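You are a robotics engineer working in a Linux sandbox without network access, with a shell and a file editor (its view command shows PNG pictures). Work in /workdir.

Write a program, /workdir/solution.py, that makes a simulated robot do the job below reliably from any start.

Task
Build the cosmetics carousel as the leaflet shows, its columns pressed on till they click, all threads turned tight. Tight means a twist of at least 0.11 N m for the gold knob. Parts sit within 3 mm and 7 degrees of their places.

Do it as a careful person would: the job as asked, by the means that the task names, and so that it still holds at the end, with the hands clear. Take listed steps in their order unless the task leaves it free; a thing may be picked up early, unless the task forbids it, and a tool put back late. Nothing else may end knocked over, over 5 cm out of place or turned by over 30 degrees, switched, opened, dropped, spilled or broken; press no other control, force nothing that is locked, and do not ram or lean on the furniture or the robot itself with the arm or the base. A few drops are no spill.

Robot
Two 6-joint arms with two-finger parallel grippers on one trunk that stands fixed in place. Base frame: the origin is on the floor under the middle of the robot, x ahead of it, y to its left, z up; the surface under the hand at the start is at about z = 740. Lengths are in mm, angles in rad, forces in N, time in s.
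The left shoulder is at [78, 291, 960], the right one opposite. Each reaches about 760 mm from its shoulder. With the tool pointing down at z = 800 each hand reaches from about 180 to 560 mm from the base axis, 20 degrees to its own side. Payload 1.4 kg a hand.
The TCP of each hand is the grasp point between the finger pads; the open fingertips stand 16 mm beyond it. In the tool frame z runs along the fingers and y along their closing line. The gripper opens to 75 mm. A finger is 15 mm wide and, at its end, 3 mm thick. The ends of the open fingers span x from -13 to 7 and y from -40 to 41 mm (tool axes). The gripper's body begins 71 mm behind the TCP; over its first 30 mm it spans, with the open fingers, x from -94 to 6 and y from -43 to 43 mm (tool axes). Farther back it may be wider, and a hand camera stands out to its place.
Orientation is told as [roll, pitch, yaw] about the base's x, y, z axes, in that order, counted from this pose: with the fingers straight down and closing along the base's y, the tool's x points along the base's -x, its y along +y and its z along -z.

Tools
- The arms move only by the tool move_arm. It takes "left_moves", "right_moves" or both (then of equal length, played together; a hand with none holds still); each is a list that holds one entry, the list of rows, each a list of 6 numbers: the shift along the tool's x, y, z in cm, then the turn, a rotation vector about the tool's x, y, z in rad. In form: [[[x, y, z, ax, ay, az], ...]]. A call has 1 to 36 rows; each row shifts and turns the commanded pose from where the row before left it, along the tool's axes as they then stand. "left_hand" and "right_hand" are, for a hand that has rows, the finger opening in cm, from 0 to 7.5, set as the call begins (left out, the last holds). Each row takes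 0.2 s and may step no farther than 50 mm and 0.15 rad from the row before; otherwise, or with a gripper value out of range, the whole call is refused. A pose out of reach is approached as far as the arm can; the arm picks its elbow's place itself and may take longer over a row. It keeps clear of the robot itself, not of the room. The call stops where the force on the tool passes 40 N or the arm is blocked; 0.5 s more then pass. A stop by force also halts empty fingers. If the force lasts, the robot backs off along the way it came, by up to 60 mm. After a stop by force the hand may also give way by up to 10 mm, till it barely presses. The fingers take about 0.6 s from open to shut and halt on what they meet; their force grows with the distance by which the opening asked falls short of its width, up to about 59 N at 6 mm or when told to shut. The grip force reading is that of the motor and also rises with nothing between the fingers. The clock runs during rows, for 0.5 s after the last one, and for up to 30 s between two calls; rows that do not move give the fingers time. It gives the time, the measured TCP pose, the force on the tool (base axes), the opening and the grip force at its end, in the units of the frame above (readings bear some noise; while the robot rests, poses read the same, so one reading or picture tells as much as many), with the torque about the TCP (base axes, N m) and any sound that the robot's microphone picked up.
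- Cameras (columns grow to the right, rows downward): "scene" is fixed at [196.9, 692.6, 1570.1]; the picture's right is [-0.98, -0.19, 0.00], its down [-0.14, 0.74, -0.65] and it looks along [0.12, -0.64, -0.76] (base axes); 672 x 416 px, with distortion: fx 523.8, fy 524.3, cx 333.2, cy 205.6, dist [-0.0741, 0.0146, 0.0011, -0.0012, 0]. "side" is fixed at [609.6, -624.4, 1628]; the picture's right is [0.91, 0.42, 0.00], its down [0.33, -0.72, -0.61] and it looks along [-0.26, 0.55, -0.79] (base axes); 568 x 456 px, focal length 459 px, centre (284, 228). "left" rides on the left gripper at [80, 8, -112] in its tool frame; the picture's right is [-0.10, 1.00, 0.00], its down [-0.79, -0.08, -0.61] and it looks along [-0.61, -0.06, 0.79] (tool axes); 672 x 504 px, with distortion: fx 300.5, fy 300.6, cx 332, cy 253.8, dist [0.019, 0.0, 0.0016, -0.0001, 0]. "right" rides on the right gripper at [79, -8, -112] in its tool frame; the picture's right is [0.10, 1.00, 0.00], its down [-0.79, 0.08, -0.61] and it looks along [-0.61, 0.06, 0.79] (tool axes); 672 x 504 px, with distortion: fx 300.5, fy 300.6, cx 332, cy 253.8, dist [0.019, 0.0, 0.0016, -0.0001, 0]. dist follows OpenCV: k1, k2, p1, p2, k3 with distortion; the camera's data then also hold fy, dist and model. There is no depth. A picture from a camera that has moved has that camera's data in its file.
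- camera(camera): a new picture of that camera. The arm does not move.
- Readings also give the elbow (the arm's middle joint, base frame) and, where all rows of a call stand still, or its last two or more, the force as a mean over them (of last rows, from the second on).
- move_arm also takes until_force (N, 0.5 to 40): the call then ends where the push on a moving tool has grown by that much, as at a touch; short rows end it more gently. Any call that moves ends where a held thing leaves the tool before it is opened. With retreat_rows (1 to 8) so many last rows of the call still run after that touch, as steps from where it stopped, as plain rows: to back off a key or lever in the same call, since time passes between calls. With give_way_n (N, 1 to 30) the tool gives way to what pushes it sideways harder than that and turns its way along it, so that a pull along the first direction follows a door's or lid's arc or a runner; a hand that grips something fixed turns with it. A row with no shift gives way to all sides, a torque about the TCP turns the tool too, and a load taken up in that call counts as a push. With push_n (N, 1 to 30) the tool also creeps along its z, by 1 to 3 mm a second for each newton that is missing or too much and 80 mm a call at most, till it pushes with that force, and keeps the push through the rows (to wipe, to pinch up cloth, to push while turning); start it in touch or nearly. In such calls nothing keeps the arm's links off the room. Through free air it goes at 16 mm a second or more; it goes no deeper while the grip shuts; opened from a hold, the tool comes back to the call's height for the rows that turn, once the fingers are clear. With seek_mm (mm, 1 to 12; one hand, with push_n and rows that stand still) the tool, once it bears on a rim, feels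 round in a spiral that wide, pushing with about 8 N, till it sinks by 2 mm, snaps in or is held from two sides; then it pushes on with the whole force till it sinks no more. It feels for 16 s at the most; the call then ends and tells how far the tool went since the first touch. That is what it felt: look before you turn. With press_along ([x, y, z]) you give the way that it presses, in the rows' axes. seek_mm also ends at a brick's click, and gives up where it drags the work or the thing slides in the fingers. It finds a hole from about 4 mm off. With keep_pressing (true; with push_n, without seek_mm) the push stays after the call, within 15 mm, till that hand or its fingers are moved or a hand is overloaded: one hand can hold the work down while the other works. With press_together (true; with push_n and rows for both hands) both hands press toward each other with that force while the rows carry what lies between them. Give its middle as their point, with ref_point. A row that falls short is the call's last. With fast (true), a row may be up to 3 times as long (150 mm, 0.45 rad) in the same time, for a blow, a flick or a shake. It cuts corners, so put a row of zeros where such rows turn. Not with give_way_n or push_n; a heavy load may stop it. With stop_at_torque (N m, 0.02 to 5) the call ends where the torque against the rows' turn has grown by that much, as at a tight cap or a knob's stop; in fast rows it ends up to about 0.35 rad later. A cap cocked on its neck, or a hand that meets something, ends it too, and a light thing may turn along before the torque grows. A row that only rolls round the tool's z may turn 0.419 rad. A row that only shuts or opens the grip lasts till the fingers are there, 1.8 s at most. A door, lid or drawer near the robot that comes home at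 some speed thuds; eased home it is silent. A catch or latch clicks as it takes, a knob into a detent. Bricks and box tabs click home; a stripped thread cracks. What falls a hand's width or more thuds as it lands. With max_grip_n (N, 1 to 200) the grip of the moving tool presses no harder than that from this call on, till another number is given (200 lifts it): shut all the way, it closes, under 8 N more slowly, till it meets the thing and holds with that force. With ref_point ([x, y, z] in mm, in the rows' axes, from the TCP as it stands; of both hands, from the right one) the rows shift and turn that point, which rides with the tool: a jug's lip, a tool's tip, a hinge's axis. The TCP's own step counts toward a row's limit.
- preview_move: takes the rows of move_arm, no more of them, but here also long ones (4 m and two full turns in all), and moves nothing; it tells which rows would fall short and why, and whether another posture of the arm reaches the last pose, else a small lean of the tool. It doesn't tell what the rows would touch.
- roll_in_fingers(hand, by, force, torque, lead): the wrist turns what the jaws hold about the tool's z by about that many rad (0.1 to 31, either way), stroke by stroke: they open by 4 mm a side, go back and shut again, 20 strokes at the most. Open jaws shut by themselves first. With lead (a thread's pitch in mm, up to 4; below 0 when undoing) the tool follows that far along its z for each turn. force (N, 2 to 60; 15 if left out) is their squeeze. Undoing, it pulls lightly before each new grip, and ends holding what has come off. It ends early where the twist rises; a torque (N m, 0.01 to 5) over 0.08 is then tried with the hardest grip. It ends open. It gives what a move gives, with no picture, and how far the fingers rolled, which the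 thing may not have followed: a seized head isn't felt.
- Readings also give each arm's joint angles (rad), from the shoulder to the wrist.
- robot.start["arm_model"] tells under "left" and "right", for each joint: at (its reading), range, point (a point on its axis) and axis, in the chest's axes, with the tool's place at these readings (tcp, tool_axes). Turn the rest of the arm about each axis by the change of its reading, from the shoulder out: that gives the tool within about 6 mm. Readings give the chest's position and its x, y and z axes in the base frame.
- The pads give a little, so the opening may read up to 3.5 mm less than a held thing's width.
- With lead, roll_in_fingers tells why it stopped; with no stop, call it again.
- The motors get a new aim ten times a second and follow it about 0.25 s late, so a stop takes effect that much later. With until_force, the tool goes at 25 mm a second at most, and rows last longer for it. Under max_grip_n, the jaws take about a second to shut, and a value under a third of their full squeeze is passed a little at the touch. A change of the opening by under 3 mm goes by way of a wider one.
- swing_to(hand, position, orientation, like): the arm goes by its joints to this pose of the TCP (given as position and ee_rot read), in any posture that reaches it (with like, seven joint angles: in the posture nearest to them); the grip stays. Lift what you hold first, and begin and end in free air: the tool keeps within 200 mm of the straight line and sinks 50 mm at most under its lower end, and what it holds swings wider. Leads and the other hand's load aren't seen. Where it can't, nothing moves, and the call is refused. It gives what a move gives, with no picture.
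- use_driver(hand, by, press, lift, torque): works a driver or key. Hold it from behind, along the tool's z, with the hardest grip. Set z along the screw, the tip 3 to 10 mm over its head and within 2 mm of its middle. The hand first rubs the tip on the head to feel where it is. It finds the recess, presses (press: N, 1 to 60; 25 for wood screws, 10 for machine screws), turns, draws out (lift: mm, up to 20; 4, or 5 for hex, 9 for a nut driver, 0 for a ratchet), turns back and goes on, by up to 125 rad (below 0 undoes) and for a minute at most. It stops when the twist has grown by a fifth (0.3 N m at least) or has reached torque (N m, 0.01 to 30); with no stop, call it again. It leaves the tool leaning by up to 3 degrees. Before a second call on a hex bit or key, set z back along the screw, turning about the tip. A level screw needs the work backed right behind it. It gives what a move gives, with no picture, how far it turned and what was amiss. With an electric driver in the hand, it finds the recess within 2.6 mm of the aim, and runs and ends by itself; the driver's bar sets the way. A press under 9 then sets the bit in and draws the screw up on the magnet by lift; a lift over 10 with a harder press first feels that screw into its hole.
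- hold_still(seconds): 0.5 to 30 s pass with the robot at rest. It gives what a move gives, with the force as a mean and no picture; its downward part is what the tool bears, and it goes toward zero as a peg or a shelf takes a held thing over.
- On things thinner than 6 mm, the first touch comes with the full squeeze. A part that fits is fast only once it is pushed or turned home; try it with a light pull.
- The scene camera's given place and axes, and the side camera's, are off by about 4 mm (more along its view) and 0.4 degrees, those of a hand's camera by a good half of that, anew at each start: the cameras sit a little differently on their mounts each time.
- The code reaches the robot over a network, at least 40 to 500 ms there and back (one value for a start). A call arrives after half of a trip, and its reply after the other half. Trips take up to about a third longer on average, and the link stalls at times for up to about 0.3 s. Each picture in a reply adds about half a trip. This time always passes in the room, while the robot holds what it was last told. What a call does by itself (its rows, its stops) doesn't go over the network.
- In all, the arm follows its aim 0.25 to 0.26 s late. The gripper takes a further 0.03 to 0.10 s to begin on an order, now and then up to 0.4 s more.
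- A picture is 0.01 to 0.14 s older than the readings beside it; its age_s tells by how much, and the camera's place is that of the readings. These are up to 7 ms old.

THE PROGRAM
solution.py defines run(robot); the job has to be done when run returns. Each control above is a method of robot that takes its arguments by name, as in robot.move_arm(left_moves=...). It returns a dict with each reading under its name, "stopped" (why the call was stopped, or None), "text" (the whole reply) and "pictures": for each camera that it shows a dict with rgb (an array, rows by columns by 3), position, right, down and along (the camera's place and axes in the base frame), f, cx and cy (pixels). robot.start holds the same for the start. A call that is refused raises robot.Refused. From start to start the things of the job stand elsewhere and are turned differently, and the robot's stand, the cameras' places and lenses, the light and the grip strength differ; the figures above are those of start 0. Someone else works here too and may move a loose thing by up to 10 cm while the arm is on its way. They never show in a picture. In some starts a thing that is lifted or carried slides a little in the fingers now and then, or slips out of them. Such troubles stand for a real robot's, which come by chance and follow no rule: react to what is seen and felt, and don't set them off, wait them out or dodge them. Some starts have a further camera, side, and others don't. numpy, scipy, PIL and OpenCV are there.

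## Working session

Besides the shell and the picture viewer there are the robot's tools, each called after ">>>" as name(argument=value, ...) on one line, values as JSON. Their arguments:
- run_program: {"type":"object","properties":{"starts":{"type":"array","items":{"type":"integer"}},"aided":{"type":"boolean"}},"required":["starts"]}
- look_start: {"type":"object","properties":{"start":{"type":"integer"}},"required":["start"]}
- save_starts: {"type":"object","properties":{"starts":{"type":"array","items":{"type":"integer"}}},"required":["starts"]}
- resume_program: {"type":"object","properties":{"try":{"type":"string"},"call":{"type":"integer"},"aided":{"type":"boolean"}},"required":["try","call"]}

Start 0 reads:
clock: 0.0
left_position: [296.2, 148.5, 1019.1]
left_ee_rot: [-0.014, 0.005, -0.014]
left_ft_force: [-0.9, -0.1, 0.2]
left_wrist_torque: [0.03, 0.01, 0.0]
left_finger_gap: 74.8
left_grip_force: 0.0
left_joint angles: [0.489, 0.188, 0.0, 1.466, 1.487, 1.555, 0.475]
left_elbow: [120.9, 268.9, 1217.6]
right_position: [283.7, -426.4, 960.9]
right_ee_rot: [0.001, 0.017, -0.014]
right_ft_force: [0.1, 0.9, -0.4]
right_wrist_torque: [0.02, 0.0, -0.02]
right_finger_gap: 74.9
right_grip_force: 0.0
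right_joint angles: [-0.44, 0.11, 0.0, 1.787, 1.262, 1.576, -0.426]
right_elbow: [102.3, -318.9, 1222.4]
chest position: [0.0, 0.0, 959.9]
chest axes: [[1.0, 0.0, 0.0], [0.0, 1.0, 0.0], [0.0, 0.0, 1.0]]
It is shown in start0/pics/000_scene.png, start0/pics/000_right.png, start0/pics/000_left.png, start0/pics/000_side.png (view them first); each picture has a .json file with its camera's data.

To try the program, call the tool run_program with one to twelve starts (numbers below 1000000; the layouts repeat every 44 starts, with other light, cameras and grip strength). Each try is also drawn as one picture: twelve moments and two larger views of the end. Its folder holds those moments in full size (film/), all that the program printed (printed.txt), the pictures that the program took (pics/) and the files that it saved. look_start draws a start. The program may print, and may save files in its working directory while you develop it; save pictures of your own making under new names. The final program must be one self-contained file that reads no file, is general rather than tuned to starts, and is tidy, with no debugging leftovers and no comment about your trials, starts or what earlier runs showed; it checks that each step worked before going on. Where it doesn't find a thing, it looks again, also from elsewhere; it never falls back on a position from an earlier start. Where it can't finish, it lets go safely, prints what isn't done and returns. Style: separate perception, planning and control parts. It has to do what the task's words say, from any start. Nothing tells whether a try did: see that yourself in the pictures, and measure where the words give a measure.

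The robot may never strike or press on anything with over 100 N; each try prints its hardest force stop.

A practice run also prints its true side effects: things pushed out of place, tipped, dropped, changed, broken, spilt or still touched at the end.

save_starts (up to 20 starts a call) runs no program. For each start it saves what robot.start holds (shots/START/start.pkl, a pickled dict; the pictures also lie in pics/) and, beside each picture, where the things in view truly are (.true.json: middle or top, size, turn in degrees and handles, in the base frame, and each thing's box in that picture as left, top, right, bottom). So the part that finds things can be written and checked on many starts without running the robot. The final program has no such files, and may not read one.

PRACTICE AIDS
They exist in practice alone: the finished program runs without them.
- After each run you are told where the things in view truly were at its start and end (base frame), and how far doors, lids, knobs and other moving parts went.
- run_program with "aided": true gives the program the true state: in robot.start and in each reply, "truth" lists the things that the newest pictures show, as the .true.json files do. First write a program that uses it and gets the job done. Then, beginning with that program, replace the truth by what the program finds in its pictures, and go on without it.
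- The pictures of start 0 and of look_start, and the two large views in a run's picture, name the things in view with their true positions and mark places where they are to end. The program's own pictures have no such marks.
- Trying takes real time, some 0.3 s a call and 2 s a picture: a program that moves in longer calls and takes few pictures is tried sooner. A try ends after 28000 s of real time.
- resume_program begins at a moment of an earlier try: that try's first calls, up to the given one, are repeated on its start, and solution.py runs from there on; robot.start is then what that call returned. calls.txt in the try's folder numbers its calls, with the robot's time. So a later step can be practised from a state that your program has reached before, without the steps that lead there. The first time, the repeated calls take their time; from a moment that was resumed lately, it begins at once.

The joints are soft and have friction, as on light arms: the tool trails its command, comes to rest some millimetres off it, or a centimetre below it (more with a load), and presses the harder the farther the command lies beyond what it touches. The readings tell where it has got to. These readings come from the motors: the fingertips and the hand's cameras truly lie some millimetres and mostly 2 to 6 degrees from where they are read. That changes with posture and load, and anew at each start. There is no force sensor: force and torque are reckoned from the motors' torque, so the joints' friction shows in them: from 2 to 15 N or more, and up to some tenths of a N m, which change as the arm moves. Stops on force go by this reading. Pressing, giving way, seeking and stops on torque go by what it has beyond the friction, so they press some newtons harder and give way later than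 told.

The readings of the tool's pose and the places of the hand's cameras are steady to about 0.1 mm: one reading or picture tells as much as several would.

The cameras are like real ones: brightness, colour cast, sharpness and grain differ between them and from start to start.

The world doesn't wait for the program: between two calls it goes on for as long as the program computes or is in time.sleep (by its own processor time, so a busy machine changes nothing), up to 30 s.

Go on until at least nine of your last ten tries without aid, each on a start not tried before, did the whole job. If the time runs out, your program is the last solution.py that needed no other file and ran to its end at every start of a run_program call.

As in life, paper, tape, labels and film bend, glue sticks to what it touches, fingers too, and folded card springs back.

```bash
cd /workdir && ls -laR . | head -50 && for f in start0/pics/*.json; do echo $f; cat $f; echo; done; nproc; free -g
```

```text
.:
total 16
drwxr-xr-x  4 agent agent 4096 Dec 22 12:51 .
drwxr-xr-x 22 root  root  4096 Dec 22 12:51 ..
drwxr-xr-x  2 agent agent 4096 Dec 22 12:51 pics
drwxr-xr-x  3 agent agent 4096 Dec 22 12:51 start0

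./pics:
total 8
drwxr-xr-x 2 agent agent 4096 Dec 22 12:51 .
drwxr-xr-x 4 agent agent 4096 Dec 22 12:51 ..

./start0:
total 12
drwxr-xr-x 3 agent agent 4096 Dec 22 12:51 .
drwxr-xr-x 4 agent agent 4096 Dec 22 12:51 ..
drwxr-xr-x 2 agent agent 4096 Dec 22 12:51 pics

./start0/pics:
total 1624
drwxr-xr-x 2 agent agent   4096 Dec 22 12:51 .
drwxr-xr-x 3 agent agent   4096 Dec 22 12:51 ..
-rw-r--r-- 1 agent agent    271 Jan  1  1970 000_left.json
-rw-r--r-- 1 agent agent 421968 Jan  1  1970 000_left.png
-rw-r--r-- 1 agent agent    270 Jan  1  1970 000_right.json
-rw-r--r-- 1 agent agent 405419 Jan  1  1970 000_right.png
-rw-r--r-- 1 agent agent    274 Jan  1  1970 000_scene.json
-rw-r--r-- 1 agent agent 393752 Jan  1  1970 000_scene.png
-rw-r--r-- 1 agent agent    195 Jan  1  1970 000_side.json
-rw-r--r-- 1 agent agent 408728 Jan  1  1970 000_side.png
start0/pics/000_left.json
{"position": [218.1, 159.6, 1130.3], "right": [0.1099, 0.9939, -0.016], "down": [0.7901, -0.0776, 0.6081], "along": [0.6031, -0.0795, -0.7937], "f": 300.5, "cx": 332.0, "cy": 253.8, "fy": 300.6, "dist": [0.019, 0.0, 0.0016, -0.0001, 0], "model": "radial", "age_s": 0.017}
start0/pics/000_right.json
{"position": [207.2, -433.1, 1074.6], "right": [-0.0854, 0.9964, 0.003], "down": [0.7995, 0.0668, 0.5969], "along": [0.5945, 0.0534, -0.8023], "f": 300.5, "cx": 332.0, "cy": 253.8, "fy": 300.6, "dist": [0.019, 0.0, 0.0016, -0.0001, 0], "model": "radial", "age_s": 0.046}
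start0/pics/000_scene.json
{"position": [196.9, 692.6, 1570.1], "right": [-0.9817, -0.1905, 0.0], "down": [-0.1444, 0.7441, -0.6523], "along": [0.1242, -0.6403, -0.758], "f": 523.8, "cx": 333.2, "cy": 205.6, "fy": 524.3, "dist": [-0.0741, 0.0146, 0.0011, -0.0012, 0], "model": "radial", "age_s": 0.09}
start0/pics/000_side.json
{"position": [609.6, -624.4, 1628.0], "right": [0.907, 0.4212, 0.0], "down": [0.3346, -0.7205, -0.6074], "along": [-0.2558, 0.5509, -0.7944], "f": 458.6, "cx": 284.0, "cy": 228.0, "age_s": 0.098}
2
               total        used        free      shared  buff/cache   available
Mem:               3           0           3           0           0           3
Swap:              0           0           0
```

View /workdir/start0/pics/000_scene.png

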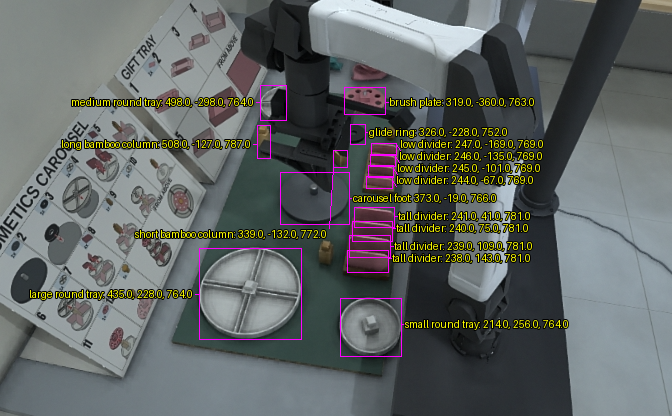

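View /workdir/start0/pics/000_right.png

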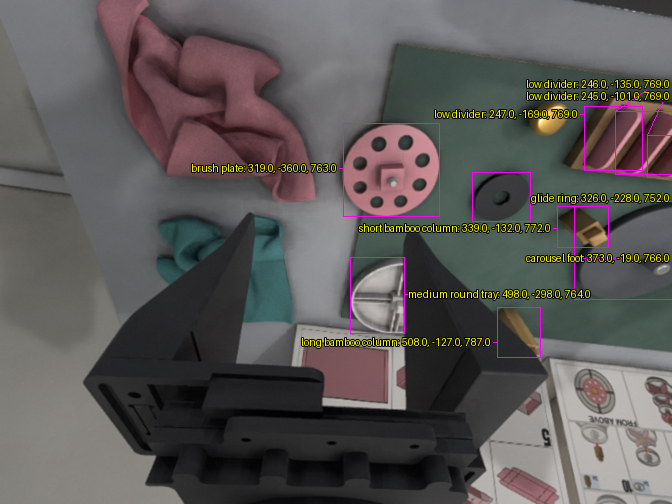

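View /workdir/start0/pics/000_left.png

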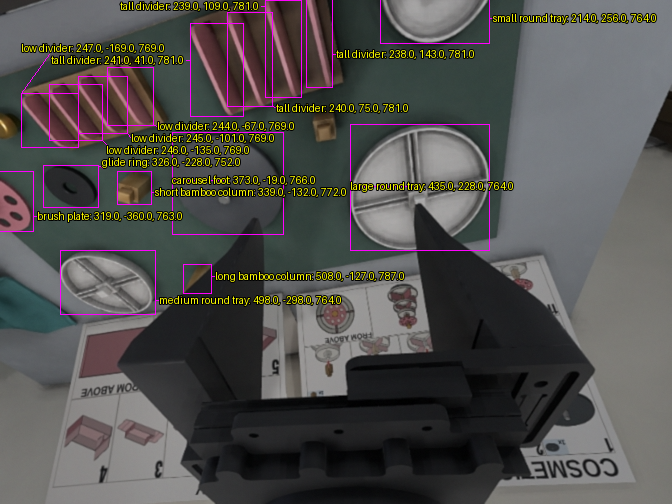

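View /workdir/start0/pics/000_side.png

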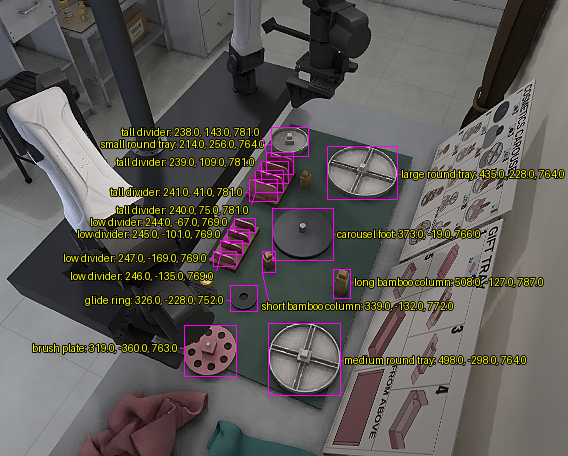

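>>> save_starts(starts=[0,1,2,3,4,5,6,7,8,9,10,11,12,13,14,15,16,17,18,19])

```text
shots/0: start.pkl, pics/000_scene.true.json, pics/000_right.true.json, pics/000_left.true.json, pics/000_side.true.json
shots/1: start.pkl, pics/000_scene.true.json, pics/000_right.true.json, pics/000_left.true.json, pics/000_side.true.json
shots/2: start.pkl, pics/000_scene.true.json, pics/000_right.true.json, pics/000_left.true.json, pics/000_side.true.json
shots/3: start.pkl, pics/000_scene.true.json, pics/000_right.true.json, pics/000_left.true.json, pics/000_side.true.json
shots/4: start.pkl, pics/000_scene.true.json, pics/000_right.true.json, pics/000_left.true.json, pics/000_side.true.json
shots/5: start.pkl, pics/000_scene.true.json, pics/000_right.true.json, pics/000_left.true.json, pics/000_side.true.json
shots/6: start.pkl, pics/000_scene.true.json, pics/000_right.true.json, pics/000_left.true.json, pics/000_side.true.json
shots/7: start.pkl, pics/000_scene.true.json, pics/000_right.true.json, pics/000_left.true.json, pics/000_side.true.json
shots/8: start.pkl, pics/000_scene.true.json, pics/000_right.true.json, pics/000_left.true.json, pics/000_side.true.json
shots/9: start.pkl, pics/000_scene.true.json, pics/000_right.true.json, pics/000_left.true.json, pics/000_side.true.json
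shots/10: start.pkl, pics/000_scene.true.json, pics/000_right.true.json, pics/000_left.true.json, pics/000_side.true.json
shots/11: start.pkl, pics/000_scene.true.json, pics/000_right.true.json, pics/000_left.true.json, pics/000_side.true.json
shots/12: start.pkl, pics/000_scene.true.json, pics/000_right.true.json, pics/000_left.true.json, pics/000_side.true.json
shots/13: start.pkl, pics/000_scene.true.json, pics/000_right.true.json, pics/000_left.true.json, pics/000_side.true.json
shots/14: start.pkl, pics/000_scene.true.json, pics/000_right.true.json, pics/000_left.true.json, pics/000_side.true.json
shots/15: start.pkl, pics/000_scene.true.json, pics/000_right.true.json, pics/000_left.true.json, pics/000_side.true.json
shots/16: start.pkl, pics/000_scene.true.json, pics/000_right.true.json, pics/000_left.true.json, pics/000_side.true.json
shots/17: start.pkl, pics/000_scene.true.json, pics/000_right.true.json, pics/000_left.true.json, pics/000_side.true.json
shots/18: start.pkl, pics/000_scene.true.json, pics/000_right.true.json, pics/000_left.true.json, pics/000_side.true.json
shots/19: start.pkl, pics/000_scene.true.json, pics/000_right.true.json, pics/000_left.true.json, pics/000_side.true.json
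```

```bash
cd /workdir && ls -R shots/0; for f in shots/0/pics/*.true.json; do echo $f; cat $f; echo; done | head -c 14000; python3 -c "
import pickle
d=pickle.load(open('shots/0/start.pkl','rb'))
for k,v in d.items():
    if k=='pictures':
        for c,p in v.items(): print(c,{a:(b.shape if a=='rgb' else b) for a,b in p.items()})
    else: print(k,':',v)
"
```

```text
shots/0:
pics
start.pkl

shots/0/pics:
000_left.json
000_left.png
000_left.true.json
000_right.json
000_right.png
000_right.true.json
000_scene.json
000_scene.png
000_scene.true.json
000_side.json
000_side.png
000_side.true.json
shots/0/pics/000_left.true.json
{"time_s": 0.0, "things": [{"name": "carousel foot", "centre": [373.0, -19.0, 766.0], "size": [144.0, 144.0, 36.0], "yaw": -88.0, "tilt": 0, "foot_top_z": [748.0, 784.0], "box": [172, 132, 283, 234]}, {"name": "glide ring", "centre": [326.0, -228.0, 752.0], "size": [58.0, 58.0, 8.0], "yaw": 176.0, "tilt": 0, "foot_top_z": [748.0, 756.0], "box": [43, 165, 98, 207]}, {"name": "large round tray", "centre": [435.0, 228.0, 764.0], "size": [180.0, 180.0, 33.0], "yaw": -88.0, "tilt": 0, "foot_top_z": [748.0, 781.0], "box": [350, 124, 489, 250]}, {"name": "medium round tray", "centre": [498.0, -298.0, 764.0], "size": [140.0, 140.0, 33.0], "yaw": 8.0, "tilt": 0, "foot_top_z": [748.0, 781.0], "box": [60, 250, 155, 314]}, {"name": "small round tray", "centre": [214.0, 256.0, 764.0], "size": [104.0, 104.0, 33.0], "yaw": -154.0, "tilt": 0, "foot_top_z": [748.0, 781.0], "box": [380, -3, 489, 43]}, {"name": "brush plate", "centre": [319.0, -360.0, 763.0], "size": [104.0, 104.0, 31.0], "yaw": -78.0, "tilt": 0, "foot_top_z": [748.0, 779.0], "box": [-13, 171, 33, 231]}, {"name": "tall divider", "centre": [238.0, 143.0, 781.0], "size": [73.0, 4.0, 58.0], "yaw": 2.0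, "tilt": 0, "foot_top_z": [752.0, 810.0], "box": [306, -2, 332, 87]}, {"name": "tall divider", "centre": [239.0, 109.0, 781.0], "size": [73.0, 4.0, 58.0], "yaw": 2.0, "tilt": 0, "foot_top_z": [752.0, 810.0], "box": [265, 0, 301, 97]}, {"name": "tall divider", "centre": [240.0, 75.0, 781.0], "size": [73.0, 4.0, 58.0], "yaw": 2.0, "tilt": 0, "foot_top_z": [752.0, 810.0], "box": [227, 12, 272, 106]}, {"name": "tall divider", "centre": [241.0, 41.0, 781.0], "size": [73.0, 4.0, 58.0], "yaw": 2.0, "tilt": 0, "foot_top_z": [752.0, 810.0], "box": [190, 23, 243, 116]}, {"name": "low divider", "centre": [244.0, -67.0, 769.0], "size": [53.0, 4.0, 34.0], "yaw": 2.0, "tilt": 0, "foot_top_z": [752.0, 786.0], "box": [107, 67, 153, 125]}, {"name": "low divider", "centre": [245.0, -101.0, 769.0], "size": [53.0, 4.0, 34.0], "yaw": 2.0, "tilt": 0, "foot_top_z": [752.0, 786.0], "box": [78, 76, 127, 133]}, {"name": "low divider", "centre": [246.0, -135.0, 769.0], "size": [53.0, 4.0, 34.0], "yaw": 2.0, "tilt": 0, "foot_top_z": [752.0, 786.0], "box": [49, 84, 102, 140]}, {"name": "low divider", "centre": [247.0, -169.0, 769.0], "size": [53.0, 4.0, 34.0], "yaw": 2.0, "tilt": 0, "foot_top_z": [752.0, 786.0], "box": [21, 93, 78, 147]}, {"name": "long bamboo column", "centre": [508.0, -127.0, 787.0], "size": [22.0, 22.0, 79.0], "yaw": -1.0, "tilt": 0, "foot_top_z": [748.0, 827.0], "box": [183, 264, 211, 293]}, {"name": "short bamboo column", "centre": [339.0, -132.0, 772.0], "size": [22.0, 22.0, 49.0], "yaw": -34.0, "tilt": 0, "foot_top_z": [748.0, 797.0], "box": [117, 171, 151, 204]}]}
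shots/0/pics/000_right.true.json
{"time_s": 0.0, "things": [{"name": "carousel foot", "centre": [373.0, -19.0, 766.0], "size": [144.0, 144.0, 36.0], "yaw": -88.0, "tilt": 0, "foot_top_z": [748.0, 784.0], "box": [574, 201, 677, 299]}, {"name": "glide ring", "centre": [326.0, -228.0, 752.0], "size": [58.0, 58.0, 8.0], "yaw": 176.0, "tilt": 0, "foot_top_z": [748.0, 756.0], "box": [472, 172, 530, 221]}, {"name": "large round tray", "centre": [435.0, 228.0, 764.0], "size": [180.0, 180.0, 33.0], "yaw": -88.0, "tilt": 0, "foot_top_z": [748.0, 781.0]}, {"name": "medium round tray", "centre": [498.0, -298.0, 764.0], "size": [140.0, 140.0, 33.0], "yaw": 8.0, "tilt": 0, "foot_top_z": [748.0, 781.0], "box": [350, 257, 404, 333]}, {"name": "small round tray", "centre": [214.0, 256.0, 764.0], "size": [104.0, 104.0, 33.0], "yaw": -154.0, "tilt": 0, "foot_top_z": [748.0, 781.0]}, {"name": "brush plate", "centre": [319.0, -360.0, 763.0], "size": [104.0, 104.0, 31.0], "yaw": -78.0, "tilt": 0, "foot_top_z": [748.0, 779.0], "box": [343, 123, 439, 216]}, {"name": "tall divider", "centre": [238.0, 143.0, 781.0], "size": [73.0, 4.0, 58.0], "yaw": 2.0, "tilt": 0, "foot_top_z": [752.0, 810.0]}, {"name": "tall divider", "centre": [239.0, 109.0, 781.0], "size": [73.0, 4.0, 58.0], "yaw": 2.0, "tilt": 0, "foot_top_z": [752.0, 810.0]}, {"name": "tall divider", "centre": [240.0, 75.0, 781.0], "size": [73.0, 4.0, 58.0], "yaw": 2.0, "tilt": 0, "foot_top_z": [752.0, 810.0]}, {"name": "tall divider", "centre": [241.0, 41.0, 781.0], "size": [73.0, 4.0, 58.0], "yaw": 2.0, "tilt": 0, "foot_top_z": [752.0, 810.0]}, {"name": "low divider", "centre": [244.0, -67.0, 769.0], "size": [53.0, 4.0, 34.0], "yaw": 2.0, "tilt": 0, "foot_top_z": [752.0, 786.0]}, {"name": "low divider", "centre": [245.0, -101.0, 769.0], "size":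 [53.0, 4.0, 34.0], "yaw": 2.0, "tilt": 0, "foot_top_z": [752.0, 786.0], "box": [647, 135, 677, 177]}, {"name": "low divider", "centre": [246.0, -135.0, 769.0], "size": [53.0, 4.0, 34.0], "yaw": 2.0, "tilt": 0, "foot_top_z": [752.0, 786.0], "box": [615, 111, 677, 174]}, {"name": "low divider", "centre": [247.0, -169.0, 769.0], "size": [53.0, 4.0, 34.0], "yaw": 2.0, "tilt": 0, "foot_top_z": [752.0, 786.0], "box": [584, 106, 642, 170]}, {"name": "long bamboo column", "centre": [508.0, -127.0, 787.0], "size": [22.0, 22.0, 79.0], "yaw": -1.0, "tilt": 0, "foot_top_z": [748.0, 827.0], "box": [497, 307, 540, 357]}, {"name": "short bamboo column", "centre": [339.0, -132.0, 772.0], "size": [22.0, 22.0, 49.0], "yaw": -34.0, "tilt": 0, "foot_top_z": [748.0, 797.0], "box": [557, 206, 608, 247]}]}
shots/0/pics/000_scene.true.json
{"time_s": 0.0, "things": [{"name": "carousel foot", "centre": [373.0, -19.0, 766.0], "size": [144.0, 144.0, 36.0], "yaw": -88.0, "tilt": 0, "foot_top_z": [748.0, 784.0], "box": [280, 172, 349, 224]}, {"name": "glide ring", "centre": [326.0, -228.0, 752.0], "size": [58.0, 58.0, 8.0], "yaw": 176.0, "tilt": 0, "foot_top_z": [748.0, 756.0], "box": [350, 124, 365, 144]}, {"name": "large round tray", "centre": [435.0, 228.0, 764.0], "size": [180.0, 180.0, 33.0], "yaw": -88.0, "tilt": 0, "foot_top_z": [748.0, 781.0], "box": [199, 248, 301, 339]}, {"name": "medium round tray", "centre": [498.0, -298.0, 764.0], "size": [140.0, 140.0, 33.0], "yaw": 8.0, "tilt": 0, "foot_top_z": [748.0, 781.0], "box": [260, 85, 286, 120]}, {"name": "small round tray", "centre": [214.0, 256.0, 764.0], "size": [104.0, 104.0, 33.0], "yaw": -154.0, "tilt": 0, "foot_top_z": [748.0, 781.0], "box": [340, 298, 401, 356]}, {"name": "brush plate", "centre": [319.0, -360.0, 763.0], "size": [104.0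, 104.0, 31.0], "yaw": -78.0, "tilt": 0, "foot_top_z": [748.0, 779.0], "box": [344, 87, 385, 114]}, {"name": "tall divider", "centre": [238.0, 143.0, 781.0], "size": [73.0, 4.0, 58.0], "yaw": 2.0, "tilt": 0, "foot_top_z": [752.0, 810.0], "box": [347, 250, 388, 272]}, {"name": "tall divider", "centre": [239.0, 109.0, 781.0], "size": [73.0, 4.0, 58.0], "yaw": 2.0, "tilt": 0, "foot_top_z": [752.0, 810.0], "box": [349, 235, 390, 257]}, {"name": "tall divider", "centre": [240.0, 75.0, 781.0], "size": [73.0, 4.0, 58.0], "yaw": 2.0, "tilt": 0, "foot_top_z": [752.0, 810.0], "box": [352, 221, 392, 241]}, {"name": "tall divider", "centre": [241.0, 41.0, 781.0], "size": [73.0, 4.0, 58.0], "yaw": 2.0, "tilt": 0, "foot_top_z": [752.0, 810.0], "box": [354, 207, 394, 227]}, {"name": "low divider", "centre": [244.0, -67.0, 769.0], "size": [53.0, 4.0, 34.0], "yaw": 2.0, "tilt": 0, "foot_top_z": [752.0, 786.0], "box": [366, 176, 392, 188]}, {"name": "low divider", "centre": [245.0, -101.0, 769.0], "size": [53.0, 4.0, 34.0], "yaw": 2.0, "tilt": 0, "foot_top_z": [752.0, 786.0], "box": [368, 165, 393, 177]}, {"name": "low divider", "centre": [246.0, -135.0, 769.0], "size": [53.0, 4.0, 34.0], "yaw": 2.0, "tilt": 0, "foot_top_z": [752.0, 786.0], "box": [370, 154, 395, 166]}, {"name": "low divider", "centre": [247.0, -169.0, 769.0], "size": [53.0, 4.0, 34.0], "yaw": 2.0, "tilt": 0, "foot_top_z": [752.0, 786.0], "box": [371, 143, 396, 155]}, {"name": "long bamboo column", "centre": [508.0, -127.0, 787.0], "size": [22.0, 22.0, 79.0], "yaw": -1.0, "tilt": 0, "foot_top_z": [748.0, 827.0], "box": [257, 125, 270, 158]}, {"name": "short bamboo column", "centre": [339.0, -132.0, 772.0], "size": [22.0, 22.0, 49.0], "yaw": -34.0, "tilt": 0, "foot_top_z": [748.0, 797.0], "box": [333, 150, 347, 167]}]}
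shots/0/pics/000_side.true.json
{"time_s": 0.0, "things": [{"name": "carousel foot", "centre": [373.0, -19.0, 766.0], "size": [144.0, 144.0, 36.0], "yaw": -88.0, "tilt": 0, "foot_top_z": [748.0, 784.0], "box": [272, 208, 333, 260]}, {"name": "glide ring", "centre": [326.0, -228.0, 752.0], "size": [58.0, 58.0, 8.0], "yaw": 176.0, "tilt": 0, "foot_top_z": [748.0, 756.0], "box": [230, 285, 257, 311]}, {"name": "large round tray", "centre": [435.0, 228.0, 764.0], "size": [180.0, 180.0, 33.0], "yaw": -88.0, "tilt": 0, "foot_top_z": [748.0, 781.0], "box": [327, 146, 397, 199]}, {"name": "medium round tray", "centre": [498.0, -298.0, 764.0], "size": [140.0, 140.0, 33.0], "yaw": 8.0, "tilt": 0, "foot_top_z": [748.0, 781.0], "box": [268, 323, 340, 395]}, {"name": "small round tray", "centre": [214.0, 256.0, 764.0], "size": [104.0, 104.0, 33.0], "yaw": -154.0, "tilt": 0, "foot_top_z": [748.0, 781.0], "box": [271, 127, 308, 156]}, {"name": "brush plate", "centre": [319.0, -360.0, 763.0], "size": [104.0, 104.0, 31.0], "yaw": -78.0, "tilt": 0, "foot_top_z": [748.0, 779.0], "box": [184, 325, 236, 376]}, {"name": "tall divider", "centre": [238.0, 143.0, 781.0], "size": [73.0, 4.0, 58.0], "yaw": 2.0, "tilt": 0, "foot_top_z": [752.0, 810.0], "box": [266, 152, 293, 174]}, {"name": "tall divider", "centre": [239.0, 109.0, 781.0], "size": [73.0, 4.0, 58.0], "yaw": 2.0, "tilt": 0, "foot_top_z": [752.0, 810.0], "box": [261, 161, 288, 183]}, {"name": "tall divider", "centre": [240.0, 75.0, 781.0], "size": [73.0, 4.0, 58.0], "yaw": 2.0, "tilt": 0, "foot_top_z": [752.0, 810.0], "box": [255, 170, 283, 192]}, {"name": "tall divider", "centre": [241.0, 41.0, 781.0], "size": [73.0, 4.0, 58.0], "yaw": 2.0, "tilt": 0, "foot_top_z": [752.0, 810.0], "box": [249, 179, 277, 201]}, {"name": "low divider",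 "centre": [244.0, -67.0, 769.0], "size": [53.0, 4.0, 34.0], "yaw": 2.0, "tilt": 0, "foot_top_z": [752.0, 786.0], "box": [234, 218, 255, 232]}, {"name": "low divider", "centre": [245.0, -101.0, 769.0], "size": [53.0, 4.0, 34.0], "yaw": 2.0, "tilt": 0, "foot_top_z": [752.0, 786.0], "box": [227, 229, 249, 243]}, {"name": "low divider", "centre": [246.0, -135.0, 769.0], "size": [53.0, 4.0, 34.0], "yaw": 2.0, "tilt": 0, "foot_top_z": [752.0, 786.0], "box": [220, 240, 242, 254]}, {"name": "low divider", "centre": [247.0, -169.0, 769.0], "size": [53.0, 4.0, 34.0], "yaw": 2.0, "tilt": 0, "foot_top_z": [752.0, 786.0], "box": [213, 251, 236, 266]}, {"name": "long bamboo column", "centre": [508.0, -127.0, 787.0], "size": [22.0, 22.0, 79.0], "yaw": -1.0, "tilt": 0, "foot_top_z": [748.0, 827.0], "box": [333, 269, 350, 298]}, {"name": "short bamboo column", "centre": [339.0, -132.0, 772.0], "size": [22.0, 22.0, 49.0], "yaw": -34.0, "tilt": 0, "foot_top_z": [748.0, 797.0], "box": [262, 251, 275, 272]}]}
stopped : None
text : clock: 0.0
left_position: [296.2, 148.5, 1019.1]
left_ee_rot: [-0.014, 0.005, -0.014]
left_ft_force: [-0.9, -0.1, 0.2]
left_wrist_torque: [0.03, 0.01, 0.0]
left_finger_gap: 74.8
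left_grip_force: 0.0
left_joint angles: [0.489, 0.188, 0.0, 1.466, 1.487, 1.555, 0.475]
left_elbow: [120.9, 268.9, 1217.6]
right_position: [283.7, -426.4, 960.9]
right_ee_rot: [0.001, 0.017, -0.014]
right_ft_force: [0.1, 0.9, -0.4]
right_wrist_torque: [0.02, 0.0, -0.02]
right_finger_gap: 74.9
right_grip_force: 0.0
right_joint angles: [-0.44, 0.11, 0.0, 1.787, 1.262, 1.576, -0.426]
right_elbow: [102.3, -318.9, 1222.4]
chest position: [0.0, 0.0, 959.9]
chest axes: [[1.0, 0.0, 0.0], [0.0, 1.0, 0.0], [0.0, 0.0, 1.0]]
clock : 0.0
left_position : [296.2, 148.5, 1019.1]
left_ee_rot : [-0.014, 0.005, -0.014]
left_ft_force : [-0.9, -0.1, 0.2]
left_wrist_torque : [0.03, 0.01, 0.0]
left_finger_gap : 74.8
left_grip_force : 0.0
left_joint angles : [0.489, 0.188, 0.0, 1.466, 1.487, 1.555, 0.475]
left_elbow : [120.9, 268.9, 1217.6]
right_position : [283.7, -426.4, 960.9]
right_ee_rot : [0.001, 0.017, -0.014]
right_ft_force : [0.1, 0.9, -0.4]
right_wrist_torque : [0.02, 0.0, -0.02]
right_finger_gap : 74.9
right_grip_force : 0.0
right_joint angles : [-0.44, 0.11, 0.0, 1.787, 1.262, 1.576, -0.426]
right_elbow : [102.3, -318.9, 1222.4]
chest position : [0.0, 0.0, 959.9]
chest axes : [[1.0, 0.0, 0.0], [0.0, 1.0, 0.0], [0.0, 0.0, 1.0]]
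scene {'position': array([ 196.9,  692.6, 1570.1]), 'right': array([-0.9817, -0.1905,  0.    ]), 'down': array([-0.1444,  0.7441, -0.6523]), 'along': array([ 0.1242, -0.6403, -0.758 ]), 'f': 523.8, 'cx': 333.2, 'cy': 205.6, 'fy': 524.3, 'dist': array([-0.0741,  0.0146,  0.0011, -0.0012,  0.    ]), 'model': 'radial', 'age_s': 0.09, 'rgb': (416, 672, 3)}
right {'position': array([ 207.2, -433.1, 1074.6]), 'right': array([-0.0854,  0.9964,  0.003 ]), 'down': array([0.7995, 0.0668, 0.5969]), 'along': array([ 0.5945,  0.0534, -0.8023]), 'f': 300.5, 'cx': 332.0, 'cy': 253.8, 'fy': 300.6, 'dist': array([ 0.019 ,  0.    ,  0.0016, -0.0001,  0.    ]), 'model': 'radial', 'age_s': 0.046, 'rgb': (504, 672, 3)}
left {'position': array([ 218.1,  159.6, 1130.3]), 'right': array([ 0.1099,  0.9939, -0.016 ]), 'down': array([ 0.7901, -0.0776,  0.6081]), 'along': array([ 0.6031, -0.0795, -0.7937]), 'f': 300.5, 'cx': 332.0, 'cy': 253.8, 'fy': 300.6, 'dist': array([ 0.019 ,  0.    ,  0.0016, -0.0001,  0.    ]), 'model': 'radial', 'age_s': 0.017, 'rgb': (504, 672, 3)}
side {'position': array([ 609.6, -624.4, 1628. ]), 'right': array([0.907 , 0.4212, 0.    ]), 'down': array([ 0.3346, -0.7205, -0.6074]), 'along': array([-0.2558,  0.5509, -0.7944]), 'f': 458.6, 'cx': 284.0, 'cy': 228.0, 'age_s': 0.098, 'rgb': (456, 568, 3)}
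arm_model : {'left': {'at': [0.48869, 0.1878, 0.0, 1.4652, 1.48685, 1.55509, 0.47456], 'range': [[-2.58309, 3.01942], [-1.53589, 2.05949], [0.0, 0.0], [0.03491, 3.05433], [-1.53589, 1.53589], [0.03491, 3.10669], [-2.05949, 2.05949]], 'point': [[60.0, 300.0, -40.9], [77.6, 290.6, 0.0], [77.6, 290.6, 0.0], [121.2, 267.5, 259.4], [341.1, 150.5, 299.0], [376.1, 131.9, 225.1], [341.0, 150.0, 189.7]], 'axis': [[0.0, 0.0, -1.0], [0.4694, 0.883, 0.0], [0.0, 0.0, 0.0], [0.4694, 0.883, 0.0], [0.4694, 0.883, 0.0], [0.883, -0.4694, 0.0017], [0.0058, 0.0147, 0.9999]], 'slides': [False, False, False, False, False, False, False], 'tcp': [296.3, 148.7, 59.0], 'tool_axes': [[-0.9999, 0.0141, 0.0056], [0.014, 0.9998, -0.0147], [-0.0058, -0.0147, -0.9999]]}, 'right': {'at': [-0.43895, 0.11065, 0.0, 1.78722, 1.26117, 1.57656, -0.42551], 'range': [[-2.58309, 3.01942], [-1.53589, 2.05949], [0.0, 0.0], [0.03491, 3.05433], [-1.53589, 1.53589], [0.03491, 3.10669], [-2.05949, 2.05949]], 'point': [[60.0, -300.0, -40.9], [78.1, -308.5, 0.0], [78.1, -308.5, 0.0], [104.5, -320.9, 262.4], [332.0, -427.7, 240.5], [366.6, -443.9, 165.8], [330.2, -427.1, 131.2]], 'axis': [[0.0, 0.0, 1.0], [0.425, 0.9052, 0.0], [0.0, 0.0, 0.0], [0.425, 0.9052, 0.0], [0.425, 0.9052, 0.0], [-0.905, 0.425, 0.0175], [-0.0183, 0.0022, -0.9998]], 'slides': [False, False, False, False, False, False, False], 'tcp': [283.8, -426.2, 1.0], 'tool_axes': [[-0.9997, 0.0134, 0.0183], [0.0134, 0.9999, 0.002], [-0.0183, 0.0022, -0.9998]]}}
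```

>>> save_starts(starts=[20,21,22,23,24,25,26,27,28,29,30,31,32,33,34,35,36,37,38,39])

```text
shots/20: start.pkl, pics/000_scene.true.json, pics/000_right.true.json, pics/000_left.true.json, pics/000_side.true.json
shots/21: start.pkl, pics/000_scene.true.json, pics/000_right.true.json, pics/000_left.true.json, pics/000_side.true.json
shots/22: start.pkl, pics/000_scene.true.json, pics/000_right.true.json, pics/000_left.true.json, pics/000_side.true.json
shots/23: start.pkl, pics/000_scene.true.json, pics/000_right.true.json, pics/000_left.true.json, pics/000_side.true.json
shots/24: start.pkl, pics/000_scene.true.json, pics/000_right.true.json, pics/000_left.true.json, pics/000_side.true.json
shots/25: start.pkl, pics/000_scene.true.json, pics/000_right.true.json, pics/000_left.true.json, pics/000_side.true.json
shots/26: start.pkl, pics/000_scene.true.json, pics/000_right.true.json, pics/000_left.true.json, pics/000_side.true.json
shots/27: start.pkl, pics/000_scene.true.json, pics/000_right.true.json, pics/000_left.true.json, pics/000_side.true.json
shots/28: start.pkl, pics/000_scene.true.json, pics/000_right.true.json, pics/000_left.true.json, pics/000_side.true.json
shots/29: start.pkl, pics/000_scene.true.json, pics/000_right.true.json, pics/000_left.true.json, pics/000_side.true.json
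shots/30: start.pkl, pics/000_scene.true.json, pics/000_right.true.json, pics/000_left.true.json, pics/000_side.true.json
shots/31: start.pkl, pics/000_scene.true.json, pics/000_right.true.json, pics/000_left.true.json, pics/000_side.true.json
shots/32: start.pkl, pics/000_scene.true.json, pics/000_right.true.json, pics/000_left.true.json, pics/000_side.true.json
shots/33: start.pkl, pics/000_scene.true.json, pics/000_right.true.json, pics/000_left.true.json, pics/000_side.true.json
shots/34: start.pkl, pics/000_scene.true.json, pics/000_right.true.json, pics/000_left.true.json, pics/000_side.true.json
shots/35: start.pkl, pics/000_scene.true.json, pics/000_right.true.json, pics/000_left.true.json, pics/000_side.true.json
shots/36: start.pkl, pics/000_scene.true.json, pics/000_right.true.json, pics/000_left.true.json, pics/000_side.true.json
shots/37: start.pkl, pics/000_scene.true.json, pics/000_right.true.json, pics/000_left.true.json, pics/000_side.true.json
shots/38: start.pkl, pics/000_scene.true.json, pics/000_right.true.json, pics/000_left.true.json, pics/000_side.true.json
shots/39: start.pkl, pics/000_scene.true.json, pics/000_right.true.json, pics/000_left.true.json, pics/000_side.true.json
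```

>>> save_starts(starts=[40,41,42,43,44,45,46,47])

```text
shots/40: start.pkl, pics/000_scene.true.json, pics/000_right.true.json, pics/000_left.true.json, pics/000_side.true.json
shots/41: start.pkl, pics/000_scene.true.json, pics/000_right.true.json, pics/000_left.true.json, pics/000_side.true.json
shots/42: start.pkl, pics/000_scene.true.json, pics/000_right.true.json, pics/000_left.true.json, pics/000_side.true.json
shots/43: start.pkl, pics/000_scene.true.json, pics/000_right.true.json, pics/000_left.true.json, pics/000_side.true.json
shots/44: start.pkl, pics/000_scene.true.json, pics/000_right.true.json, pics/000_left.true.json, pics/000_side.true.json
shots/45: start.pkl, pics/000_scene.true.json, pics/000_right.true.json, pics/000_left.true.json, pics/000_side.true.json
shots/46: start.pkl, pics/000_scene.true.json, pics/000_right.true.json, pics/000_left.true.json, pics/000_side.true.json
shots/47: start.pkl, pics/000_scene.true.json, pics/000_right.true.json, pics/000_left.true.json, pics/000_side.true.json
```

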